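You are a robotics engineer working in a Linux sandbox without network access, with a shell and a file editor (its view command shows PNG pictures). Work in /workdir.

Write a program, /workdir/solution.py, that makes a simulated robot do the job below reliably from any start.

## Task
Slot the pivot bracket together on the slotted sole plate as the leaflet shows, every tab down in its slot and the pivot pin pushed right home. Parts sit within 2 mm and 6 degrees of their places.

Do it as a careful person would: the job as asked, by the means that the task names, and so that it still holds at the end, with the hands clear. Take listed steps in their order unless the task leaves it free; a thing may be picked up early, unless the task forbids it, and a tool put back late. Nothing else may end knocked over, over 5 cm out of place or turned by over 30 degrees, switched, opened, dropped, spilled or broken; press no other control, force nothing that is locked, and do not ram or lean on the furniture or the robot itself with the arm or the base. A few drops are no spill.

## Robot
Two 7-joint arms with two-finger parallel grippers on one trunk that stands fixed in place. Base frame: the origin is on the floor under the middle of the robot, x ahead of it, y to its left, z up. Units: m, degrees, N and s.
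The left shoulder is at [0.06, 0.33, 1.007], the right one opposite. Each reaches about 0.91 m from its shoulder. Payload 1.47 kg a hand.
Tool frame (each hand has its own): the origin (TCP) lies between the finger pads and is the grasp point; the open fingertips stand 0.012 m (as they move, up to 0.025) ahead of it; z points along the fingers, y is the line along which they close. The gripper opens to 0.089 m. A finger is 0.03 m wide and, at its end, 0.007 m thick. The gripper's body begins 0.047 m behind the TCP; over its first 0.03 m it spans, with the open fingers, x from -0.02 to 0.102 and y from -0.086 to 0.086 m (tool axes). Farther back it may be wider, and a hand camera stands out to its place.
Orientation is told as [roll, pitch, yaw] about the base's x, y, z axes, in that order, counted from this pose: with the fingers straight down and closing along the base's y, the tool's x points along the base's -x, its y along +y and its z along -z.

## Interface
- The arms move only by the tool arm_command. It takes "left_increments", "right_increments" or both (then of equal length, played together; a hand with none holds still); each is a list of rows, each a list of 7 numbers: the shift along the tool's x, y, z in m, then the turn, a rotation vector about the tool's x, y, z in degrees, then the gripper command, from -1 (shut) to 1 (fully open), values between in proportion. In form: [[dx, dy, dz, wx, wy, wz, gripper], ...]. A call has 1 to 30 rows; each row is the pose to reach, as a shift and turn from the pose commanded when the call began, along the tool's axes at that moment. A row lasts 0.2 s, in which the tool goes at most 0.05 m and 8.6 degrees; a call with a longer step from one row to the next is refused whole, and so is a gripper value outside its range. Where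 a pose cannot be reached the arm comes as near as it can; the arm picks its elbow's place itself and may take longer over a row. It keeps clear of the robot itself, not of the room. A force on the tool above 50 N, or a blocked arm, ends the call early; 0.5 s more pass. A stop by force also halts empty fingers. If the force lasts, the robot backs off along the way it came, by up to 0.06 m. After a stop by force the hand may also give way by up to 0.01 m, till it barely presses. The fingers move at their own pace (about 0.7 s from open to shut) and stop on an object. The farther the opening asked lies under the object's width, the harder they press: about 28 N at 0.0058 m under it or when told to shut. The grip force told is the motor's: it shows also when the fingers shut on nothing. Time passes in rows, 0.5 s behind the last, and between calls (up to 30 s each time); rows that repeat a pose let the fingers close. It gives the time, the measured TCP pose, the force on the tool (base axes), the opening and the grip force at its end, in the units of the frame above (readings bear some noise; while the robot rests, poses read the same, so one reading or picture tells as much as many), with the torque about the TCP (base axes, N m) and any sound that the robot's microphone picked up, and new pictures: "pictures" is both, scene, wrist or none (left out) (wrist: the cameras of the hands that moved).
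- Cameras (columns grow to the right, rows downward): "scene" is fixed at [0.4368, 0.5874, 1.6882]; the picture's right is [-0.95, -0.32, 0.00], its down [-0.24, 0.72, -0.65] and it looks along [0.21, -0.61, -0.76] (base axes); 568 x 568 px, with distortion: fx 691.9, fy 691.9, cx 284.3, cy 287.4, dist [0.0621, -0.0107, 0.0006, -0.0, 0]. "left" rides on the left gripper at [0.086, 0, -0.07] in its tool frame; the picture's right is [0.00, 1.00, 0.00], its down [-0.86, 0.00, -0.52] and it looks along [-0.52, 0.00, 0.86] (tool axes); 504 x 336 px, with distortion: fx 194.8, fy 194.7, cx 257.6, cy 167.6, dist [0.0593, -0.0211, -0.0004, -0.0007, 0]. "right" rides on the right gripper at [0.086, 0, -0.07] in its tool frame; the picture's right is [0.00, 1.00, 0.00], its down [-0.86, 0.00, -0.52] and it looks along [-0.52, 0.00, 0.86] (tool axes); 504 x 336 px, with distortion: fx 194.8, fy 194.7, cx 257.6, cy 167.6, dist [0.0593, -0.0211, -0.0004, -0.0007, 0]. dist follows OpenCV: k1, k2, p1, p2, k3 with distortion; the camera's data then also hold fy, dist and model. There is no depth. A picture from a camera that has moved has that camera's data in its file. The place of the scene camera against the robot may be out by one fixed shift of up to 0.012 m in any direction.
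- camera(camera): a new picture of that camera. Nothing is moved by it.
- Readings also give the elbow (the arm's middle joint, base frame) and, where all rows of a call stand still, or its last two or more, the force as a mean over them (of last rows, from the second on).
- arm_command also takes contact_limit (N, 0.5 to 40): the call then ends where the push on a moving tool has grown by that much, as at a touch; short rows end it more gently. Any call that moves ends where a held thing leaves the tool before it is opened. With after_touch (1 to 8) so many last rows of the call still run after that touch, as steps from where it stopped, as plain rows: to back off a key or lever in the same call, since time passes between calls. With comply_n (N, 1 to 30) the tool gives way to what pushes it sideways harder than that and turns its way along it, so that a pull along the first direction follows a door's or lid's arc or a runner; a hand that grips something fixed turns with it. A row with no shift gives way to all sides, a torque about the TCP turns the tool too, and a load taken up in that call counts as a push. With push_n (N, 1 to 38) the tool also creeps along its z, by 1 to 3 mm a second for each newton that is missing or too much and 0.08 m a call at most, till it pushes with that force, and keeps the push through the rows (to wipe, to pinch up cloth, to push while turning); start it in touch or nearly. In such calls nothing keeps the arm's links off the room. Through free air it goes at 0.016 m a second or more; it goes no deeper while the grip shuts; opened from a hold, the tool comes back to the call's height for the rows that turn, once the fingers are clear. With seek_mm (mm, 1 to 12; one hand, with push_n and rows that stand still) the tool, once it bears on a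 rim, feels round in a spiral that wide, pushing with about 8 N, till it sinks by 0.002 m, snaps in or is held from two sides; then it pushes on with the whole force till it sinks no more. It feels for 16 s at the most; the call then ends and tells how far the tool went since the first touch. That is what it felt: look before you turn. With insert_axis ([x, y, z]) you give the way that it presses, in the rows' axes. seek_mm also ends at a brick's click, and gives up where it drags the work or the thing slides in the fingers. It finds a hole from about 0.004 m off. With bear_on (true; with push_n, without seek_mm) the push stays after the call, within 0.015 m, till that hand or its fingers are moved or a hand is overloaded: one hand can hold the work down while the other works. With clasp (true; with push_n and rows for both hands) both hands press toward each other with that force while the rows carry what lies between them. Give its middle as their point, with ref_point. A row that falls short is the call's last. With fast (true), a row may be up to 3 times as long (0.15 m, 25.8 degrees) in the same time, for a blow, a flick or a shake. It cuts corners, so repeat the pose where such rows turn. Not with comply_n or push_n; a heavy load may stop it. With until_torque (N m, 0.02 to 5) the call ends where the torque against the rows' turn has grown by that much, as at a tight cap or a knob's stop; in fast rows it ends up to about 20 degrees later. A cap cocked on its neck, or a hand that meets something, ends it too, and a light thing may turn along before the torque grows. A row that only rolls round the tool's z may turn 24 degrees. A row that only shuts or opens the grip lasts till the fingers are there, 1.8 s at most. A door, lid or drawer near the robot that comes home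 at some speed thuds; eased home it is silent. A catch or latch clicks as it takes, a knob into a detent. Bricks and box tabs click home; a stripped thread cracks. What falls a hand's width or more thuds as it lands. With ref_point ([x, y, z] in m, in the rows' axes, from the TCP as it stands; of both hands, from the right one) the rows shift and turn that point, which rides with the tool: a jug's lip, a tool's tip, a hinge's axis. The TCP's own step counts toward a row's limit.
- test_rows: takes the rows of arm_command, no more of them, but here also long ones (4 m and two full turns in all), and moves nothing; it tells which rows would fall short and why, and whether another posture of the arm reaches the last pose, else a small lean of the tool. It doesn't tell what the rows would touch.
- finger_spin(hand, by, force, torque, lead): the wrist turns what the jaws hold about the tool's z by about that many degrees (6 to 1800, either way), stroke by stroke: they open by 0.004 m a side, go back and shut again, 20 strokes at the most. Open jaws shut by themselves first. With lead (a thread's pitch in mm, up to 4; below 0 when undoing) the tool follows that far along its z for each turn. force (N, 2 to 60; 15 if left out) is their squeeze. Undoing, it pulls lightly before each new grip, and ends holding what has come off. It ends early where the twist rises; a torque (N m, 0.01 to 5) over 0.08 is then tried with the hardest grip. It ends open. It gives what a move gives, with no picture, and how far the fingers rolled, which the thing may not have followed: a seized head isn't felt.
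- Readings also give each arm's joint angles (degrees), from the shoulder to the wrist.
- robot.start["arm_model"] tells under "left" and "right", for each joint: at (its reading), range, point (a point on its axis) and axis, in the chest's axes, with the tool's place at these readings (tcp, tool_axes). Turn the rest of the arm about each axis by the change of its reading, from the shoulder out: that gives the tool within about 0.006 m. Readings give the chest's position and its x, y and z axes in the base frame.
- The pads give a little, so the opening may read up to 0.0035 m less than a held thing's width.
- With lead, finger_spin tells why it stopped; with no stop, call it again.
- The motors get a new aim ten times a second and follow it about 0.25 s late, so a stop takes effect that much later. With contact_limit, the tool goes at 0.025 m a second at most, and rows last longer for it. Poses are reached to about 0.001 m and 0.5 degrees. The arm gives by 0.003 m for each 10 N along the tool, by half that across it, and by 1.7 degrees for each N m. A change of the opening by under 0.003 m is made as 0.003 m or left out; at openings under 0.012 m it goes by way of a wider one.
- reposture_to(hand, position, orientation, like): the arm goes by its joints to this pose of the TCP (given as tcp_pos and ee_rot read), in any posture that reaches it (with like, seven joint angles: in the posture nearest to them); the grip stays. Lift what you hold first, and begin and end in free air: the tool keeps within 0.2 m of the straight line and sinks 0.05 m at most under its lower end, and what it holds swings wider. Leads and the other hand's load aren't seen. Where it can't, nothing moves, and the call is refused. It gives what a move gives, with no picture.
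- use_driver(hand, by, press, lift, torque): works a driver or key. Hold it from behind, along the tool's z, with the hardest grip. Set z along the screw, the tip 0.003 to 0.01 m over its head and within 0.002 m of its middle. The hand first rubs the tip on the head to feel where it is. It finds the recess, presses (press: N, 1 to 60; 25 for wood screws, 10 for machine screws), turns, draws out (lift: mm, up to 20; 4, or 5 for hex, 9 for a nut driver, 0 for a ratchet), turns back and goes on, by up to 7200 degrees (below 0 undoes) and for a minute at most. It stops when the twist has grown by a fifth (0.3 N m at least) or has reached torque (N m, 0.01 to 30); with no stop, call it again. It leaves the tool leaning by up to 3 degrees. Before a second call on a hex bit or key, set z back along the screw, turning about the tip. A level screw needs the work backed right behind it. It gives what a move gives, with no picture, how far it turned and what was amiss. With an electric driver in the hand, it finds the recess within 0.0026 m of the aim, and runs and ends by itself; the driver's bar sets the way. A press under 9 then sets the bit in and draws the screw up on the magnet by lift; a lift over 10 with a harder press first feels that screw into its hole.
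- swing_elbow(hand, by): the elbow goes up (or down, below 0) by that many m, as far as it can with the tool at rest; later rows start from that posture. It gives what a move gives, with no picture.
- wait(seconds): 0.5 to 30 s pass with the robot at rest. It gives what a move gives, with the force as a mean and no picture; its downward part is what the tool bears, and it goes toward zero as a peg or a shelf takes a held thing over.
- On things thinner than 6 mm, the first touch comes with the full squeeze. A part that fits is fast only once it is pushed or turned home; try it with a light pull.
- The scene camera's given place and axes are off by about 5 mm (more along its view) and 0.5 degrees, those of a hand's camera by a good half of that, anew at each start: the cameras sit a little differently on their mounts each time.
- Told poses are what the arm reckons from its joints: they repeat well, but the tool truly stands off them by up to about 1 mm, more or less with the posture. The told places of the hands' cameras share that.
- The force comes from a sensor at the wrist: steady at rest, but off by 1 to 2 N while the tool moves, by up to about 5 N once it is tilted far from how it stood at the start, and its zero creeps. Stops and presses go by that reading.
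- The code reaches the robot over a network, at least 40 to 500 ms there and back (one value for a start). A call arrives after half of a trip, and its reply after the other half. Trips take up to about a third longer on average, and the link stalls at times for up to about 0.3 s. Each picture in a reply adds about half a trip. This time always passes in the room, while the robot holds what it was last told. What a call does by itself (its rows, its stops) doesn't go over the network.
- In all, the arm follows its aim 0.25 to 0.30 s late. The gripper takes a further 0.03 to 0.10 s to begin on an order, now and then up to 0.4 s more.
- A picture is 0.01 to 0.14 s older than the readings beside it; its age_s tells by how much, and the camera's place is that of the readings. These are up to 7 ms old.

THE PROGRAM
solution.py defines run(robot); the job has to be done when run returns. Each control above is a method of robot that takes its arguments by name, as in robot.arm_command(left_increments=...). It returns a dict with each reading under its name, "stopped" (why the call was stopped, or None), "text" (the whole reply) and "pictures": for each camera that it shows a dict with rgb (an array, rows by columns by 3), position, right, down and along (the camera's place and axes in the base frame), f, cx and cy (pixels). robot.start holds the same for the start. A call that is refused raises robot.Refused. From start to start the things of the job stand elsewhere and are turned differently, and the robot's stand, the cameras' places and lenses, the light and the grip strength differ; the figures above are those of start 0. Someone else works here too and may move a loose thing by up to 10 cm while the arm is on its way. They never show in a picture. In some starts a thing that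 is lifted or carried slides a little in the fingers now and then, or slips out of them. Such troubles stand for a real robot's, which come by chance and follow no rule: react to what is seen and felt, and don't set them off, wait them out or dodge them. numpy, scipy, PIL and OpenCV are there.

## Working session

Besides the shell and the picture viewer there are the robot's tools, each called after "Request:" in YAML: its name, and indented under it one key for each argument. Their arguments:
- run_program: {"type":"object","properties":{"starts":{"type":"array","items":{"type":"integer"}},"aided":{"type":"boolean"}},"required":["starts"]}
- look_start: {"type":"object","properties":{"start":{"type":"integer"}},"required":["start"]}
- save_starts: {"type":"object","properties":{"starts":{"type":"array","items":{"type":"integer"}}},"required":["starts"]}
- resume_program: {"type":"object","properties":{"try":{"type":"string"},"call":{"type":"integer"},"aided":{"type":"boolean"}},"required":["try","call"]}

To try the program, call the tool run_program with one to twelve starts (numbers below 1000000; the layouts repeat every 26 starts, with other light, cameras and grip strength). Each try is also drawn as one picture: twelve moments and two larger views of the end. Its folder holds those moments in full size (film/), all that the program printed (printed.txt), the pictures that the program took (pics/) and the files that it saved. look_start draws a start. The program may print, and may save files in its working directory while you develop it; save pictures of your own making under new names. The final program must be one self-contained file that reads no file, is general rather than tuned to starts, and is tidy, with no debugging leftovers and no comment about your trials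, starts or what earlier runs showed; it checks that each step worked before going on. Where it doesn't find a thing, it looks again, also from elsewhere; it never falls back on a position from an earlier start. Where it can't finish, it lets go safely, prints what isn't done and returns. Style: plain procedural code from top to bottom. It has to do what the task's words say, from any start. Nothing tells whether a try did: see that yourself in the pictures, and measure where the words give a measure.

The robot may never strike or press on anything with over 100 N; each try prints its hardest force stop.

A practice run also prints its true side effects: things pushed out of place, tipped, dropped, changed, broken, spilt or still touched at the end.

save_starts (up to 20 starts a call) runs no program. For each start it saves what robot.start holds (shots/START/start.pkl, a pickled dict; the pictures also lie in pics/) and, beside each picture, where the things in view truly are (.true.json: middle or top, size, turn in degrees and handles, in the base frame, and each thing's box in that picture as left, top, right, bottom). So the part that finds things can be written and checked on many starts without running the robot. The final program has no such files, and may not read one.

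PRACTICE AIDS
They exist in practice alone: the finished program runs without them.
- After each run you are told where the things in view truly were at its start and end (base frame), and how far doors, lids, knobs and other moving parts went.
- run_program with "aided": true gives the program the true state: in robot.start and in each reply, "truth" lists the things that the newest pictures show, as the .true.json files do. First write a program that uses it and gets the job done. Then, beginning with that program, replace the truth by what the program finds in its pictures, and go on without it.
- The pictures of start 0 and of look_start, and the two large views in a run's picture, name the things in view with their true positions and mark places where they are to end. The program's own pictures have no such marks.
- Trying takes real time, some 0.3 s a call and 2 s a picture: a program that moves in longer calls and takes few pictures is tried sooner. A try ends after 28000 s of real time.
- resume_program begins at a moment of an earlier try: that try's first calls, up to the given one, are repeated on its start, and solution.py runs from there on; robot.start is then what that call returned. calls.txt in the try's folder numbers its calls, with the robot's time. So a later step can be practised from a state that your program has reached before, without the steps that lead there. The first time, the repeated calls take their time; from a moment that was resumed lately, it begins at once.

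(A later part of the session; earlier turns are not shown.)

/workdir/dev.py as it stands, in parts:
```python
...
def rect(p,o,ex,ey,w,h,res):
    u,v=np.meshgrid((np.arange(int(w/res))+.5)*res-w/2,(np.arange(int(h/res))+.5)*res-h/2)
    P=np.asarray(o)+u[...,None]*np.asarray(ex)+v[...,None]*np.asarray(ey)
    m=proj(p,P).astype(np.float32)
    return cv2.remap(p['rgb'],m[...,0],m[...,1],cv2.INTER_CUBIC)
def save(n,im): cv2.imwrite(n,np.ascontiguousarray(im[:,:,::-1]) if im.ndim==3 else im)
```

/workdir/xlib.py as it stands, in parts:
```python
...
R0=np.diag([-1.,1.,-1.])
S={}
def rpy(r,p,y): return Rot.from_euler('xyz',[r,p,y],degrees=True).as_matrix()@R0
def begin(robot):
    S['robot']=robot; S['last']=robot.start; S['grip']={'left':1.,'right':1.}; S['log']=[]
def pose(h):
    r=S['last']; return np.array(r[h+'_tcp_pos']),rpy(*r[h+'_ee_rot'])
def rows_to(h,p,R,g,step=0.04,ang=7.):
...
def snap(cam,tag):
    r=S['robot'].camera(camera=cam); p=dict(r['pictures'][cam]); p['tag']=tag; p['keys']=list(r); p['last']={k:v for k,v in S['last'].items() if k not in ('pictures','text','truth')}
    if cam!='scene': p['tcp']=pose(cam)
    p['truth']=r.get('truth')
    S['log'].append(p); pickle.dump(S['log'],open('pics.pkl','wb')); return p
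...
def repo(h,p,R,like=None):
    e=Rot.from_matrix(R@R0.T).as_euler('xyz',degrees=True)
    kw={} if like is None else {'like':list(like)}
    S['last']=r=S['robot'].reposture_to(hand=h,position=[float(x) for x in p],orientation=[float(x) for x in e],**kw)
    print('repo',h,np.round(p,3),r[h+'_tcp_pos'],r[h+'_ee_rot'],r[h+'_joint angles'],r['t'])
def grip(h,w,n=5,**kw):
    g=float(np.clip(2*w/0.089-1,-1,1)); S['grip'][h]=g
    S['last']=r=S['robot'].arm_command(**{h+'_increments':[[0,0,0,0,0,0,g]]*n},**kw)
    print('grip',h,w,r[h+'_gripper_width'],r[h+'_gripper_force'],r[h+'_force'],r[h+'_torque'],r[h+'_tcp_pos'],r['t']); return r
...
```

View /workdir/v/m.png

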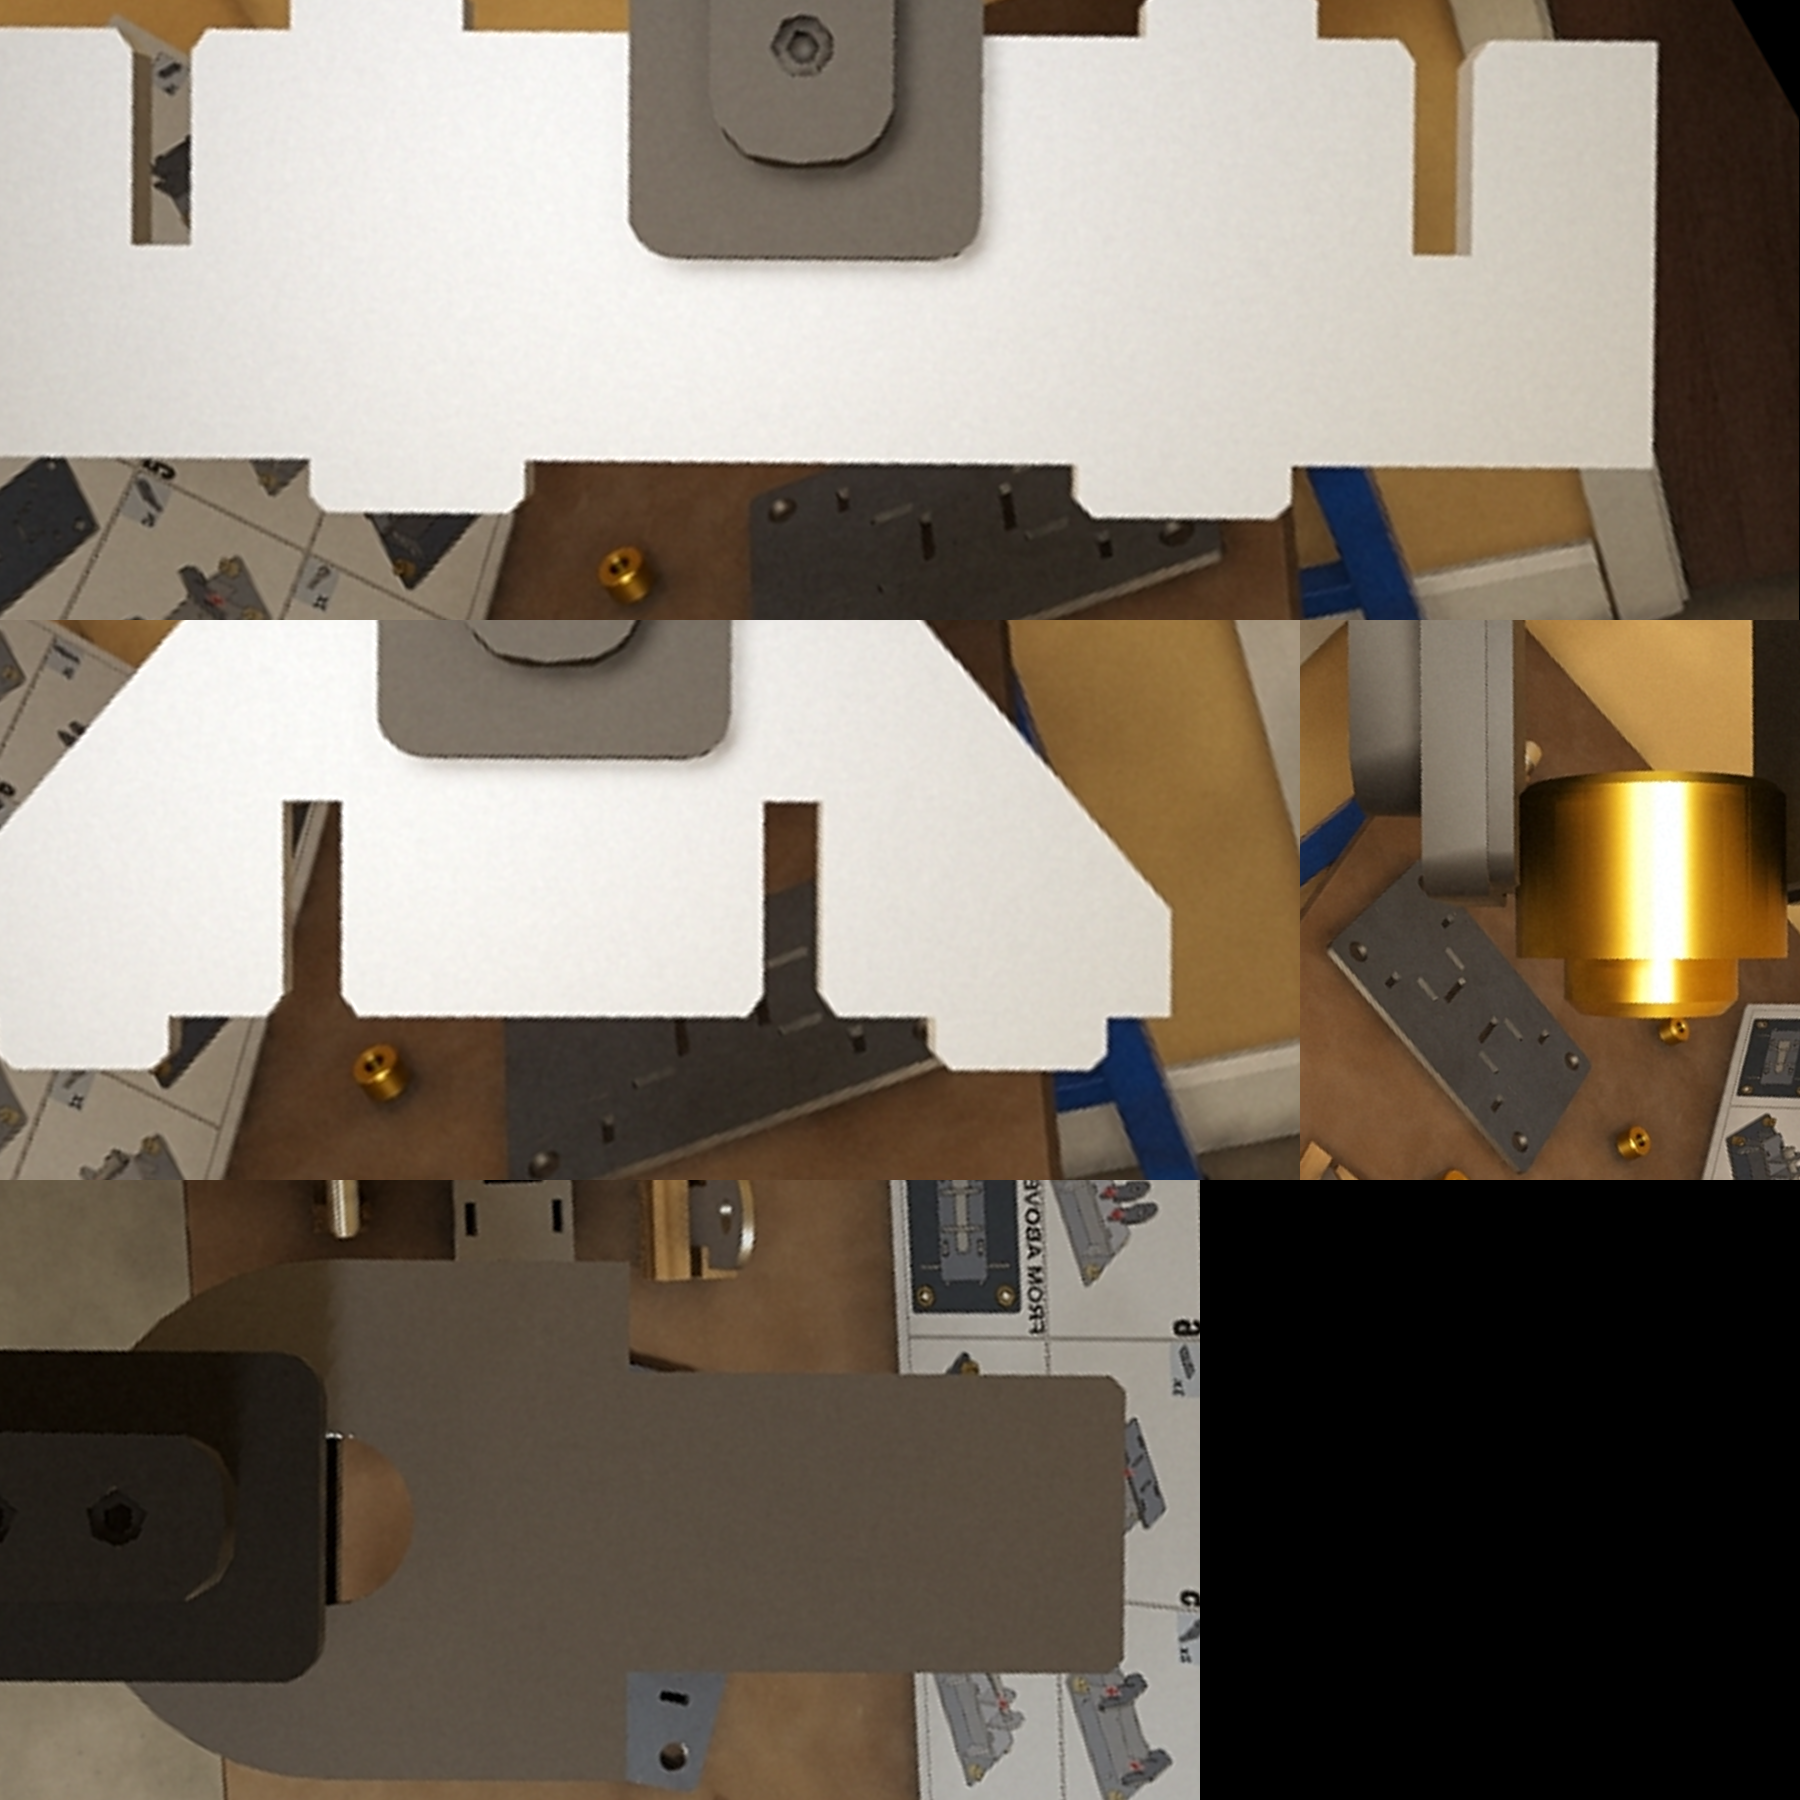

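```bash
cd /workdir; cat xlib.py > solution.py; cat >> solution.py <<'E'
def run(robot):
    begin(robot)
    c=robot.start['pictures']['scene']; a=c['along']; h='left'; sh=np.array([0.06,0.33,1.007])
    t=c['position']+a*0.5
    for axis in (1,0):
        opts=[]
        for k in range(12):
            z=np.cos(k*np.pi/6)*c['right']+np.sin(k*np.pi/6)*c['down']
            for sg in (1,-1):
                if axis==1: y=sg*a; R=np.array([np.cross(y,z),y,z]).T
                else: x=sg*a; R=np.array([x,np.cross(z,x),z]).T
                opts.append((abs(np.linalg.norm(t-z*0.17-sh)-0.45)+0.3*z[2],k,sg,R))
        for _,k,sg,R in sorted(opts,key=lambda o:o[:3]):
            u,_,vt=np.linalg.svd(R); R=u@vt
            try: repo(h,t+R[:,2]*0.08,R)
            except robot.Refused as e: continue
            for w in ((0.089,0.036,0.012) if axis==0 else (0.036,)):
                grip(h,w); snap('scene',(axis,w))
            break
    # accuracy study
    repo(h,[0.55,0.1,0.95],rpy(0,0,180)); grip(h,0.089)
    rng=np.random.default_rng(0)
    cp,cR=np.array([0.55,0.1,0.95]),rpy(0,0,180)
    def go(p,R,tag,step=0.04):
        nonlocal cp,cR
        d=cR.T@(p-cp); w=Rot.from_matrix(cR.T@R).as_rotvec(degrees=True)
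        n=int(max(1,np.ceil(np.linalg.norm(d)/step),np.ceil(np.linalg.norm(w)/7)))
        S['last']=robot.arm_command(left_increments=[list(d*k/n)+list(w*k/n)+[1] for k in range(1,n+1)])
        cp,cR=np.array(p),R; q=snap(h,tag); q['cmd']=(cp,cR); print(tag,np.round((pose(h)[0]-cp)*1e3,1),S['last']['stopped'])
    p0=np.array([0.63,-0.04,0.81]); R=rpy(0,0,180)
    go(p0,R,'a'); go(p0,R,'same')
    for k in range(1,5): go(p0+[0.0003*k,0,0],R,'x')
    for k in range(1,5): go(p0+[0.0012,0.0003*k,0],R,'y')
    for k in range(1,4): go(p0+[0.0012,0.0012,0],rpy(0,0,180+0.2*k),'yaw')
    for k in range(6): go(p0+rng.normal(0,0.01,3),R,'near')
    for yaw in (180,140,100,60,140,180,220,260,290):
        for j in range(2):
            R=rpy(rng.uniform(-15,5),rng.uniform(-15,5),0)@R0.T@rpy(0,0,yaw)
            go(np.array([0.654,-0.064,0.83+0.04*j])-R[:,0]*0.02,R,'far')
    snap(h,'end')
E
```

```text
(no output)
```

Request:
run_program:
  starts: [21]

```text
start 21: the program ran to its end; ended at 74 s after 87 calls; force stops 0; side effects: none; picture: runs/007_start21/film.png
truly, at the start (base frame, m): slotted sole plate middle [0.654, -0.064, 0.743], turned 10.0 degrees; long rib middle [0.71, 0.195, 0.771], turned -90.0 degrees; sloped cross rib middle [0.61, 0.195, 0.769], turned -90.0 degrees; round-topped cheek plate middle [0.765, -0.247, 0.799], turned -90.0 degrees; long rib middle [0.76, 0.195, 0.771], turned -90.0 degrees; sloped cross rib middle [0.66, 0.195, 0.769], turned -90.0 degrees; round-topped cheek plate middle [0.765, -0.333, 0.799], turned -90.0 degrees; narrow deck plate middle [0.67, -0.29, 0.765], turned -90.0 degrees; threaded weld boss middle [0.839, -0.216, 0.75], turned 10.0 degrees; threaded weld boss middle [0.697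, 0.083, 0.75], turned -176.0 degrees; threaded weld boss middle [0.832, -0.074, 0.75], turned 35.0 degrees; threaded weld boss middle [0.604, 0.077, 0.75], turned -3.0 degrees; pivot pin middle [0.584, -0.29, 0.764], turned 0.0 degrees; blue stop pin middle [0.587, 0.404, 0.768], turned -90.0 degrees
truly, at the end (base frame, m): slotted sole plate middle [0.654, -0.064, 0.743], turned 10.0 degrees; long rib middle [0.71, 0.195, 0.771], turned -90.0 degrees; sloped cross rib middle [0.61, 0.195, 0.769], turned -90.0 degrees; round-topped cheek plate middle [0.765, -0.247, 0.799], turned -90.0 degrees; long rib middle [0.76, 0.195, 0.771], turned -90.0 degrees; sloped cross rib middle [0.66, 0.195, 0.769], turned -90.0 degrees; round-topped cheek plate middle [0.765, -0.333, 0.799], turned -90.0 degrees; narrow deck plate middle [0.67, -0.29, 0.765], turned -90.0 degrees; threaded weld boss middle [0.839, -0.216, 0.75], turned 10.0 degrees; threaded weld boss middle [0.697, 0.083, 0.75], turned -176.0 degrees; threaded weld boss middle [0.832, -0.074, 0.75], turned 35.0 degrees; threaded weld boss middle [0.604, 0.077, 0.75], turned -3.0 degrees; pivot pin middle [0.584, -0.29, 0.764], turned 0.0 degrees; bracket leaflet middle [1.017, -0.129, 0.873], turned -89.0 degrees
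repo left [0.56  0.251 1.015] [0.5603, 0.2518, 1.0149] [40.4, -23.7, 5.0] [30.7, 7.2, -3.3, 109.1, -46.5, 76.6, -122.0] 1.7
grip left 0.036 0.0355 0.1 [0.4, 0.2, 0.4] [0.01, 0.04, 0.07] [0.5601, 0.2515, 1.0147] 4.2
repo left [0.56  0.251 1.015] [0.5603, 0.2512, 1.0149] [30.1, 36.2, -66.3] [-80.0, -47.7, 87.6, 112.6, 3.2, 59.8, 113.2] 9.8
grip left 0.089 0.0888 0.1 [0.3, 0.1, 0.1] [0.05, 0.01, 0.06] [0.5602, 0.2515, 1.0149] 11.8
grip left 0.036 0.036 0.0 [0.3, 0.2, 0.1] [0.04, 0.01, 0.06] [0.5602, 0.2514, 1.0149] 14.0
grip left 0.012 0.012 0.0 [0.4, 0.1, 0.1] [0.05, 0.02, 0.08] [0.5602, 0.2514, 1.0149] 16.0
repo left [0.55 0.1  0.95] [0.5504, 0.0997, 0.9498] [0.1, 0.1, 179.9] [1.9, 15.8, 26.0, 101.7, -7.6, 64.1, 30.3] 18.8
grip left 0.089 0.0888 0.0 [0.2, 0.1, -0.1] [-0.01, 0.03, 0.0] [0.5503, 0.0999, 0.9498] 21.0
a [ 0.2  0.8 -0.6] None
same [-0.2  0.4 -0.2] None
x [-0.5  0.4 -0.2] None
x [-0.3  0.1 -0.4] None
x [-0.5  0.3 -0.1] None
x [-0.4  0.  -0.4] None
y [-0.4  0.  -0.1] None
y [-0.4 -0.3 -0.1] None
y [0.3 0.7 0. ] None
y [0.3 0.4 0. ] None
yaw [0.3 0.4 0. ] None
yaw [ 0.3  0.4 -0.1] None
yaw [0.3 0.4 0. ] None
near [-0.1  0.5 -0.3] None
near [ 0.2 -0.   0.3] None
near [-0.   0.3 -0.4] None
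near [-0.4 -0.5 -0.2] None
near [-0.3 -0.1  0.2] None
near [-0.7  0.3 -0.4] None
far [ 0.6 -0.5 -0.6] None
far [-0.3  0.  -1.3] None
far [ 0.5 -0.6 -0.4] None
far [ 0.5 -0.4  0.1] None
far [-2.  -0.3  3.7] None
far [-3.6  0.   5.6] None
far [-1.4  0.8  5.1] None
far [-3.5  0.5  5.1] None
far [-0.7 -1.3  4.8] None
far [-2.6 -1.5  4.1] None
far [-0.3 -2.7  4.7] None
far [-1.5 -2.1  4.8] None
far [ 1.8 -1.8  5.1] None
far [-0.3 -1.5  4.7] None
far [ 1.3 -0.5  6.3] None
far [0.5 0.3 5.4] None
far [1.9 1.3 5.1] None
far [0.5 1.6 5.8] None
```

```bash
cd /workdir; python3 - <<'E'
from dev import *
from xlib import rpy
L=pickle.load(open('runs/007_start21/pics.pkl','rb'))
out=[]
for p in L[:4]:
    h='left'; t=np.array(p['last'][h+'_tcp_pos']); R=rpy(*p['last'][h+'_ee_rot']); axis,w=p['tag']
    e=R[:,1-axis]; res=0.0005
    im=rect(p,t-R[:,2]*0.105,e,R[:,2],0.22,0.30,res) if axis==0 else rect(p,t-R[:,2]*0.105+e*0.03,e,R[:,2],0.22,0.30,res)
    im=(255*(im/255.)**0.6).astype(np.uint8).copy()
    x0=220-(60 if axis==1 else 0)
    for k in range(-10,14,2):
        x=x0+k*20; ov=im.copy(); cv2.line(ov,(x,0),(x,600),(0,200,255),1); im=cv2.addWeighted(im,0.7,ov,0.3,0); cv2.putText(im,str(k*10),(x-12,595),0,0.35,(255,0,0))
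    for k in range(-24,4,2):
        y=510+k*20; ov=im.copy(); cv2.line(ov,(0,y),(440,y),(0,200,255),1); im=cv2.addWeighted(im,0.7,ov,0.3,0); cv2.putText(im,str(k*10),(0,y),0,0.35,(255,0,0))
    print(p['tag'],(p['position']-t)@R)
    out.append(im)
save('v/m.png',np.hstack(out))
E
```

```text
(1, 0.036) [-1.93032063e-04  5.00084838e-01 -7.76048186e-02]
(0, 0.089) [ 0.49957169  0.00065261 -0.08019278]
(0, 0.036) [ 0.49964558  0.00066026 -0.08012584]
(0, 0.012) [ 0.49964558  0.00066026 -0.08012584]
```

View /workdir/v/m.png

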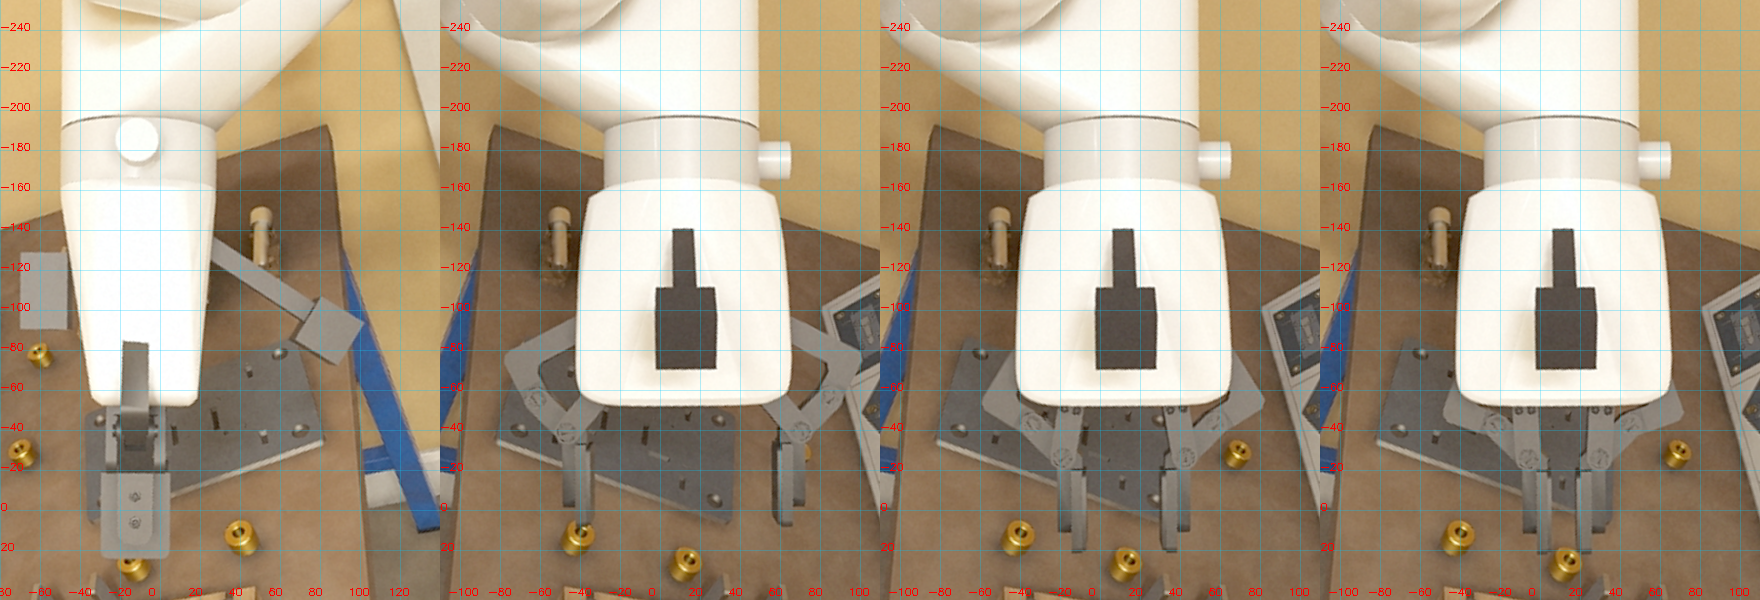

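```bash
mkdir -p /workdir/src; cd /workdir; cat > src/a_geom.py <<'E'
"""Slots the pivot bracket together on its sole plate.

Order of the leaflet: sole plate, four bosses, two long ribs, two cross ribs,
deck, two cheeks, pivot pin. The parts are found by fitting their outlines to
the pictures of the hand cameras, and are felt into their slots.
Lengths are in m unless a name or comment says mm; poses are 4 x 4 matrices.
"""
import itertools

import cv2
import numpy as np
from scipy.spatial.transform import Rotation

MM = 0.001
DEG = np.pi / 180
X, Y, Z = np.eye(3)


# ---------------------------------------------------------------- poses

def unit(v):
    v = np.asarray(v, float)
    return v / np.maximum(np.linalg.norm(v, axis=-1, keepdims=True), 1e-12)


def frame(axes, origin=(0, 0, 0)):
    pose = np.eye(4)
    pose[:3, :3], pose[:3, 3] = axes, origin
    return pose


def shift(*offset):
    return frame(np.eye(3), np.ravel(offset))


def turn(axis, degrees):
    return frame(cv2.Rodrigues(unit(axis) * degrees * DEG)[0])


def twist(six):
    """The pose for a shift (first three) and a rotation vector (last three)."""
    return frame(cv2.Rodrigues(np.array(six[3:], float))[0], six[:3])


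def untwist(pose):
    return np.r_[pose[:3, 3], Rotation.from_matrix(pose[:3, :3]).as_rotvec()]


def inverse(pose):
    return frame(pose[:3, :3].T, -pose[:3, :3].T @ pose[:3, 3])


def carry(pose, points):
    return np.asarray(points, float) @ pose[:3, :3].T + pose[:3, 3]


def apart(a, b):
    """Distance (m) and angle (degrees) between two poses."""
    six = untwist(inverse(a) @ b)
    return np.linalg.norm(six[:3]), np.linalg.norm(six[3:]) / DEG


def heading(pose):
    return np.arctan2(pose[1, 0], pose[0, 0]) / DEG


def flat_pose(x, y, z, yaw):
    return shift(x, y, z) @ turn(Z, yaw)


def between(a, b, share):
    six = untwist(inverse(a) @ b)
    return a @ twist(six * share)


def raised(pose, height):
    return shift(0, 0, height) @ pose

E
cat > src/b_shapes.py <<'E'

# ---------------------------------------------------------------- shapes of the kit
# A solid is an outline (mm) drawn out along a third axis; a shape is a list of solids.

LYING = np.eye(3)
STANDING = np.array([X, Z, -Y]).T
END_ON = np.array([Y, Z, X]).T
CELL = 0.25


def arc(x, y, radius, start=0, end=360):
    steps = max(3, int(abs(end - start) / 15))
    angles = np.linspace(start, end, steps + 1)[:steps + (end - start != 360)] * DEG
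    return list(zip(x + radius * np.cos(angles), y + radius * np.sin(angles)))


def oblong(x, y, length, width, corner=0):
    a, b = length / 2 - corner, width / 2 - corner
    corners = [(x + a, y + b), (x - a, y + b), (x - a, y - b), (x + a, y - b)]
    if not corner:
        return corners
    return [p for k, c in enumerate(corners) for p in arc(*c, corner, 90 * k, 90 * k + 90)]


def mirrored(half):
    return half + [(-u, v) for u, v in half[::-1]]


def solid(loops, low, high, axes=LYING, round_=None, faces=(0, 1)):
    """Samples a solid's edges and draws its section, for fitting and for sight lines."""
    loops = [np.array(loop, float) for loop in loops]
    points, tangents = [], []
    for loop in loops:
        steps = np.roll(loop, -1, 0) - loop
        ways = unit(steps)
        for start, step, way, before in zip(loop, steps, ways, np.roll(ways, 1, 0)):
            length = np.linalg.norm(step)
            sharp = way @ before < 0.8
            if sharp and high - low > 3:
                for share in (0.3, 0.5, 0.7):
                    points.append([*start, low + share * (high - low)])
                    tangents.append(Z)
            if sharp and length < 3:
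                continue
            count = max(1, round(length / (2.5 if length < 40 else 4)))
            for share, face in itertools.product((np.arange(count) + 0.5) / count, faces):
                points.append([*(start + share * step), (low, high)[face]])
                tangents.append([*way, 0])
    corner = loops[0].min(0) - 1
    size = np.ceil((loops[0].max(0) + 1 - corner) / CELL).astype(int)
    section = np.zeros(size[::-1], np.uint8)
    for k, loop in enumerate(loops):
        cv2.fillPoly(section, [np.round((loop - corner) / CELL * 16).astype(np.int32)], int(k == 0), shift=4)
    return dict(axes=axes, corner=corner, section=cv2.erode(section, np.ones((3, 3), np.uint8)) > 0,
                low=np.r_[loops[0].min(0), low], high=np.r_[loops[0].max(0), high], round=round_,
                points=np.array(points) @ axes.T * MM, tangents=np.array(tangents) @ axes.T)


def cylinder(radius, low, high, axes=LYING, bore=0, faces=(0, 1)):
    loops = [arc(0, 0, radius)] + ([arc(0, 0, bore)] if bore else [])
    return solid(loops, low, high, axes, radius, faces)


def block(x, y, z):
    """A box from its three ranges (mm)."""
    return solid([oblong(np.mean(x), np.mean(y), x[1] - x[0], y[1] - y[0])], *z)


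FOUR = [(1, 1), (-1, 1), (-1, -1), (1, -1)]
CHEEK_SLOTS = [oblong(20 * s, 0, 5.6, 30.6) for s in (1, -1)]
SHAPES = {
    "sole": [solid([oblong(0, 0, 220, 140, 6)] + CHEEK_SLOTS
                   + [arc(92 * a, 52 * b, 7.8) for a, b in FOUR]
                   + [oblong(36 * a, 22 * b, 20.6, 5.6) for a, b in FOUR]
                   + [oblong(60 * a, 44 * b, 5.6, 16.6) for a, b in FOUR], -6, 0, faces=(1,))],
    "boss": [cylinder(12, 0, 15, bore=4.5), cylinder(7.5, -5, 0, faces=(0,))],
    "long rib": [solid([mirrored([(26, 0), (26, -3.5), (27.5, -5), (44.5, -5), (46, -3.5), (46, 0), (80, 0),
                                  (80, 40), (64.3, 40), (62.8, 38.5), (62.8, 19.7), (57.2, 19.7),
                                  (57.2, 38.5), (55.7, 40), (48, 40), (48, 43.5), (46.5, 45), (33.5, 45),
                                  (32, 43.5), (32, 40)])], -2.5, 2.5, STANDING)],
    "cross rib": [solid([mirrored([(17.7, 0), (19.2, 1.5), (19.2, 20.3), (24.8, 20.3), (24.8, 1.5), (26.3, 0),
                                   (36, 0), (36, -3.5), (37.5, -5), (50.5, -5), (52, -3.5), (52, 0), (58, 0),
                                   (58, 10), (32, 40)])], -2.5, 2.5, STANDING)],
    "deck": [solid([oblong(0, 0, 150, 60, 4)] + CHEEK_SLOTS
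                   + [oblong(40 * a, 22 * b, 16.6, 5.6) for a, b in FOUR], 0, 6)],
    "cheek": [solid([[(-26, 0), (-15, 0), (-15, -48.5), (-13.5, -50), (13.5, -50), (15, -48.5), (15, 0), (26, 0)]
                     + arc(0, 30, 26, 0, 180), arc(0, 30, 8.4)], -2.5, 2.5, STANDING)],
    "pin": [cylinder(8, -66, 0, END_ON, faces=(0,)), cylinder(12, 0, 22, END_ON)],
}

E
cat > src/c_see.py <<'E'

# ---------------------------------------------------------------- cameras and edge fitting

def project(view, points):
    """Pixels of base-frame points, and whether they lie well inside the picture."""
    local = carry(inverse(view["pose"]), points)
    depth = np.maximum(local[..., 2], 1e-3)
    x, y = np.clip(local[..., 0] / depth, -2, 2), np.clip(local[..., 1] / depth, -2, 2)
    k1, k2, p1, p2, k3 = view["dist"]
    r2 = np.minimum(x * x + y * y, 3)
    gain = 1 + r2 * (k1 + r2 * (k2 + r2 * k3))
    u = view["f"][0] * (x * gain + 2 * p1 * x * y + p2 * (r2 + 2 * x * x)) + view["c"][0]
    v = view["f"][1] * (y * gain + p1 * (r2 + 2 * y * y) + 2 * p2 * x * y) + view["c"][1]
    rows, cols = view["rgb"].shape[:2]
    inside = (depth > 0.02) & (u > 3) & (u < cols - 4) & (v > 3) & (v < rows - 4)
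    return np.stack([u, v], -1), inside


def make_view(picture):
    """A picture with its camera's data; the pose's axes are right, down and along."""
    u, _, vt = np.linalg.svd(np.array([picture["right"], picture["down"], picture["along"]], float).T)
    rgb = np.asarray(picture["rgb"], np.float32)
    return dict(pose=frame(u @ vt, picture["position"]), rgb=rgb, tone=16 * np.sqrt(rgb + 12),
                f=(picture["f"], picture.get("fy", picture["f"])), c=(picture["cx"], picture["cy"]),
                dist=picture.get("dist", np.zeros(5)), free=np.ones(rgb.shape[:2], bool), hand=None)


def sample(image, pixels):
    grid = pixels.astype(np.float32).reshape(len(pixels), -1, 2)
    values = cv2.remap(image, grid[..., 0], grid[..., 1], cv2.INTER_CUBIC, borderMode=cv2.BORDER_REPLICATE)
    return values.reshape(pixels.shape[:-1] + image.shape[2:])


def hidden(eye, points, things):
    """Which points one of the things, each a (shape, pose), hides from the eye."""
    blocked = np.zeros(len(points), bool)
    for shape, pose in things:
        for body in shape:
            local = inverse(pose @ frame(body["axes"]))
            start = carry(local, eye) / MM
            way = carry(local, points) / MM - start
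            way[np.abs(way) < 1e-9] = 1e-9
            a, b = (body["low"] + 0.2 - start) / way, (body["high"] - 0.2 - start) / way
            enter = np.maximum(np.minimum(a, b).max(1), 0)
            leave = np.minimum(np.maximum(a, b).min(1), 1)
            hit = np.flatnonzero((leave > enter) & ~blocked)
            along = enter[hit, None] + (leave - enter)[hit, None] * np.linspace(0, 1, 20)
            cells = np.round((start[:2] + along[..., None] * way[hit, None, :2] - body["corner"]) / CELL).astype(int)
            blocked[hit] = body["section"][cells[..., 1], cells[..., 0]].any(1)
    return blocked


def visible_edges(view, shape, pose, others=()):
    """Points on the edges that this view should show, and their directions (part's frame)."""
    eye = view["pose"][:3, 3]
    points, tangents = [b["points"] for b in shape], [b["tangents"] for b in shape]
    for body in shape:
        if body["round"]:
            local = body["axes"].T @ carry(inverse(pose), eye) / MM
            spread = np.arccos(min(1, body["round"] / np.hypot(*local[:2])))
            levels = np.arange(body["low"][2] + 1.5, body["high"][2] - 1, 2)
            for angle in np.arctan2(local[1], local[0]) + np.array([spread, -spread]):
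                rim = body["round"] * np.array([np.cos(angle), np.sin(angle)])
                points.append(np.array([[*rim, level] for level in levels]) @ body["axes"].T * MM)
                tangents.append(np.tile(body["axes"][:, 2], (len(levels), 1)))
    points, tangents = np.vstack(points), np.vstack(tangents)
    world = carry(pose, points)
    pixels, keep = project(view, world)
    at = np.round(pixels[keep]).astype(int)
    keep[keep] = view["free"][at[:, 1], at[:, 0]]
    keep[keep] = ~hidden(eye, world[keep], [(shape, pose), *others])
    return points[keep], tangents[keep]


def edge_normals(view, world, ways):
    pixels = project(view, world)[0]
    along = unit(project(view, world + ways * 1e-4)[0] - pixels)
    return pixels, along, along[:, ::-1] * [1, -1]


def find_edges(view, pose, points, tangents, reach):
    """Looks up to `reach` pixels across each edge: the pixel found, the edge's normal, a weight."""
    pixels, along, across = edge_normals(view, carry(pose, points), tangents @ pose[:3, :3].T)
    steps = np.arange(-np.ceil(reach) - 1, np.ceil(reach) + 1.1, 0.5)
    grid = (pixels[:, None, None] + steps[:, None, None] * across[:, None, None]
            + np.array([-1, 0, 1])[:, None] * along[:, None, None])
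    profile = sample(view["tone"], grid).mean(2)
    slope = np.linalg.norm(profile[:, 2:] - profile[:, :-2], axis=2)
    left, mid, right = slope[:, :-2], slope[:, 1:-1], slope[:, 2:]
    merit = ((mid >= left) & (mid > right)) * mid ** 0.7 * np.exp(-(steps[2:-2] / reach) ** 2)
    best, row = merit.argmax(1), np.arange(len(points))
    left, mid, right = left[row, best], mid[row, best], right[row, best]
    offset = steps[2:-2][best] + np.clip(0.25 * (right - left) / np.maximum(2 * mid - left - right, 1e-6), -0.25, 0.25)
    weight = (merit[row, best] > 0) * np.clip((mid - 3) / 9, 0, 1)
    return pixels + offset[:, None] * across, across, weight


def fit(shape, pose, views, slack, reaches=(6, 4, 2.5, 1.5, 1.2), others=(), prior=None):
    """Moves a shape onto its edges in the views.

    slack: how far it may stray from the prior along (mm) and about (degrees) its own axes.
    Returns the pose, the share of its visible edges that were found there, and their number.
    """
    prior = pose if prior is None else prior
    stiffness = 1 / (np.maximum(slack, 1e-4) * [MM, MM, MM, DEG, DEG, DEG]) ** 2
    match, count = 0, 0
    for reach in reaches:
        seen = []
        for view in views:
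            points, tangents = visible_edges(view, shape, pose, others)
            if len(points):
                seen.append((view, points, *find_edges(view, pose, points, tangents, reach)))
        if not seen:
            return pose, 0, 0
        for _ in range(4):
            normal, pull = np.diag(stiffness), -stiffness * untwist(inverse(prior) @ pose)
            agree = []
            for view, points, found, across, weight in seen:
                world = carry(pose, points)
                pixels = project(view, world)[0]
                miss = ((found - pixels) * across).sum(1)
                gain = np.stack([((project(view, world + 1e-5 * axis)[0] - pixels) * across).sum(1) / 1e-5
                                 for axis in pose[:3, :3].T], 1)
                rows = np.hstack([gain, np.cross(points, gain)])
                trust = weight / (1 + (miss / (0.35 * reach)) ** 2) ** 2 / (0.4 * reach) ** 2
                normal += rows.T @ (rows * trust[:, None])
                pull += rows.T @ (miss * trust)
                agree.append(weight * np.exp(-miss ** 2))
            pose = pose @ twist(np.linalg.solve(normal, pull))
        agree = np.concatenate(agree)
        match, count = agree.mean(), len(agree)
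    return pose, match, count


def finger_tip(width):
    """How far the fingertips stand ahead of the TCP at this opening."""
    return np.interp(width, [0, 0.012, 0.03, 0.05, 0.07, 0.089], [0.0246, 0.0253, 0.0251, 0.0229, 0.0187, 0.0123])


def gripper_lumps(width):
    """The hand as convex lumps, each given by its corners in the tool frame."""
    gap, tip = width / 2 / MM, finger_tip(width) / MM
    elbow_y, elbow_z = np.interp(gap, [0, 6, 18, 45], [54, 60, 70, 88]), np.interp(gap, [0, 18, 45], [-39, -50, -72])
    lumps = []
    for side in (1, -1):
        for half, outline in ((15, [(gap, tip), (gap + 7, tip), (gap + 7, tip - 42), (gap, tip - 42)]),
                              (9, [(gap, tip - 8), (gap + 14, tip - 8), (gap + 14, tip - 42), (gap, tip - 42)]),
                              (15, [(gap + 1, tip - 40), (gap + 16, tip - 42), (elbow_y, elbow_z + 4),
                                    (elbow_y - 4, elbow_z - 14), (50, -85), (min(gap + 1, 18), -50)])):
            lumps.append([(x, side * y, z) for x in (half, -half) for y, z in outline])
    lumps.append([(a * x, b * y, z) for a, b in FOUR for x, y, z in ((22, 50, -47), (36, 50, -160))])
    lumps.append(list(itertools.product((-59, -30), (-25, 25), (-126, -85))))
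    lumps.append([(x, y, z) for y in (-14, 14) for x, z in ((78, -77), (101, -66), (114, -89), (91, -103))])
    lumps.append([(x, y, z) for y in (-5, 5) for x, z in ((34, -133), (34, -122), (85, -91), (90, -100))])
    lumps.append([(44 * np.cos(a), 44 * np.sin(a), z) for a in np.arange(8) * np.pi / 4 for z in (-160, -290)])
    return [np.array(lump, float) * MM for lump in lumps]


def mask_own_hand(view, tool, width):
    """Marks the pixels that the fingers and the palm cover in their own camera."""
    covered = np.zeros(view["free"].shape, np.uint8)
    for lump in gripper_lumps(width)[:7]:
        hull = cv2.convexHull(np.round(project(view, carry(tool, lump))[0]).astype(np.int32))
        cv2.fillConvexPoly(covered, hull, 1)
    view["free"] = cv2.dilate(covered, np.ones((7, 7), np.uint8)) == 0

E
cat >> dev.py <<'E'
def load(*names):
    import glob,types
    m=types.ModuleType('sol'); src=''.join(open(f).read() for f in sorted(glob.glob('/workdir/src/*.py')) if not names or f.split('/')[-1][0] in names)
    open('/tmp/_all.py','w').write(src); exec(compile(src,'/tmp/_all.py','exec'),m.__dict__); return m
def overlay(m,view,things,k=3,mask=False,others=()):
    im=view['rgb'].astype(np.uint8).copy()
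    if mask: im[~view['free']]=im[~view['free']]//2+np.array([0,0,100],np.uint8)
    im=cv2.resize(im,None,fx=k,fy=k,interpolation=cv2.INTER_CUBIC)
    for i,(shape,pose) in enumerate(things):
        P,T=m.visible_edges(view,shape,pose,[t for j,t in enumerate(things) if j!=i]+list(others))
        if len(P):
            for u,v in m.project(view,m.carry(pose,P))[0]: cv2.circle(im,(int(((u+.5)*k-.5)*16),int(((v+.5)*k-.5)*16)),16,(0,255,0),-1,cv2.LINE_AA,4)
    return im
np.set_printoptions(precision=2,suppress=True,linewidth=170)
E
cat > t1.py <<'E'
from dev import *
import time
m=load('a','b','c')
L=[p for p in pickle.load(open('runs/007_start21/pics.pkl','rb')) if 'cmd' in p]
S=m.SHAPES['sole']; P0=m.flat_pose(0.654,-0.064,0.746,10); out=[]; ims=[]
t0=time.time()
for p in L:
    v=m.make_view(p); tool=m.frame(p['tcp'][1],p['tcp'][0]); m.mask_own_hand(v,tool,0.089)
    P,q,n=m.fit(S,P0,[v],[5,5,5,1,1,1],(10,6,4,2.5,1.5,1.2,1.2))
    cam=P0@m.inverse(P)@v['pose']
    out.append((cam,v['pose'],tool,m.frame(p['cmd'][1],p['cmd'][0]),p['last']['left_joint angles'],p['tag'],q,n))
    ims.append(overlay(m,v,[(S,P)],2,True))
print(time.time()-t0)
pickle.dump(out,open('v/he.pkl','wb'))
U=np.array([1e3]*3+[57.3]*3)
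X=m.inverse(out[0][2])@out[0][1]
for cam,told,tool,cmd,q,tag,s,n in out[:19]:
    d=lambda T,T0: np.r_[(T[:3,3]-T0[:3,3])*1e3, m.untwist(T@m.inverse(T0))[5]*57.3]
    Xi=m.inverse(X); o=out[0]
    print('%5s %.2f %d'%(tag,s,n),'true-cmd',d(cam@Xi,o[0]@Xi)-d(cmd,o[3]),'cam-true',d(told@Xi,o[1]@Xi)-d(cam@Xi,o[0]@Xi),'tcp-true',d(tool,o[2])-d(cam@Xi,o[0]@Xi))
save('v/m.png',np.vstack([np.hstack([ims[0],ims[24]]),np.hstack([ims[30],ims[35]])]))
E
python3 t1.py
```

```text
1.506657600402832
    a 0.79 398 true-cmd [0. 0. 0. 0.] cam-true [0. 0. 0. 0.] tcp-true [0. 0. 0. 0.]
 same 0.79 399 true-cmd [-0.33 -0.36  0.4  -0.04] cam-true [0.6  0.2  0.89 0.06] tcp-true [-0.07 -0.04 -0.   -0.06]
    x 0.79 399 true-cmd [-0.66 -0.29  0.41 -0.04] cam-true [0.64 0.14 0.97 0.05] tcp-true [-0.04 -0.11 -0.01 -0.06]
    x 0.78 399 true-cmd [-0.6  -0.65  0.39 -0.07] cam-true [1.18 0.3  1.09 0.07] tcp-true [ 0.1  -0.05 -0.19 -0.03]
    x 0.79 400 true-cmd [-0.73 -0.49  0.58 -0.05] cam-true [0.89 0.24 0.83 0.06] tcp-true [ 0.03 -0.01 -0.08 -0.05]
    x 0.79 399 true-cmd [-0.76 -0.71  0.31 -0.08] cam-true [1.12 0.18 1.1  0.08] tcp-true [ 0.16 -0.09 -0.11 -0.02]
    y 0.78 400 true-cmd [-0.51 -0.72  0.64 -0.07] cam-true [0.97 0.07 0.86 0.08] tcp-true [-0.09 -0.08 -0.14 -0.03]
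    y 0.78 400 true-cmd [-0.55 -1.01  0.59 -0.05] cam-true [1.01 0.07 0.92 0.06] tcp-true [-0.05 -0.09 -0.09 -0.05]
    y 0.78 399 true-cmd [ 0.02 -0.02  0.66 -0.04] cam-true [0.84 0.18 0.93 0.04] tcp-true [ 0.08 -0.08 -0.06 -0.06]
    y 0.79 400 true-cmd [-0.04 -0.43  0.67 -0.05] cam-true [0.9  0.2  0.93 0.06] tcp-true [ 0.14  0.03 -0.07 -0.05]
  yaw 0.78 400 true-cmd [-0.04 -0.5   0.68 -0.24] cam-true [0.91 0.27 0.92 0.05] tcp-true [ 0.14  0.1  -0.08 -0.06]
  yaw 0.78 396 true-cmd [ 0.05 -0.43  0.68  0.07] cam-true [0.83 0.32 0.89 0.07] tcp-true [ 0.05  0.03 -0.18 -0.07]
  yaw 0.78 397 true-cmd [ 0.09 -0.38  0.64 -0.15] cam-true [0.79 0.28 0.93 0.07] tcp-true [ 0.01 -0.02 -0.04 -0.05]
 near 0.78 407 true-cmd [-0.37 -0.12  0.42 -0.06] cam-true [0.87 0.25 1.07 0.04] tcp-true [ 0.11 -0.16 -0.13 -0.04]
 near 0.76 409 true-cmd [-0.19 -0.77  1.02 -0.05] cam-true [1.   0.13 0.67 0.05] tcp-true [ 0.14 -0.07 -0.14 -0.05]
 near 0.79 402 true-cmd [-0.17 -0.49  0.48 -0.05] cam-true [0.95 0.2  0.91 0.05] tcp-true [-0.07  0.02 -0.24 -0.05]
 near 0.76 395 true-cmd [-0.66 -1.18  0.55 -0.08] cam-true [0.99 0.43 0.92 0.05] tcp-true [ 0.01 -0.09 -0.16 -0.02]
 near 0.75 380 true-cmd [-0.51 -1.06  1.07  0.  ] cam-true [0.77 0.89 0.63 0.02] tcp-true [-0.04  0.14 -0.31 -0.1 ]
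 near 0.75 398 true-cmd [-0.73 -0.79  0.36 -0.04] cam-true [0.76 0.63 0.77 0.02] tcp-true [-0.14  0.33 -0.19 -0.06]
```

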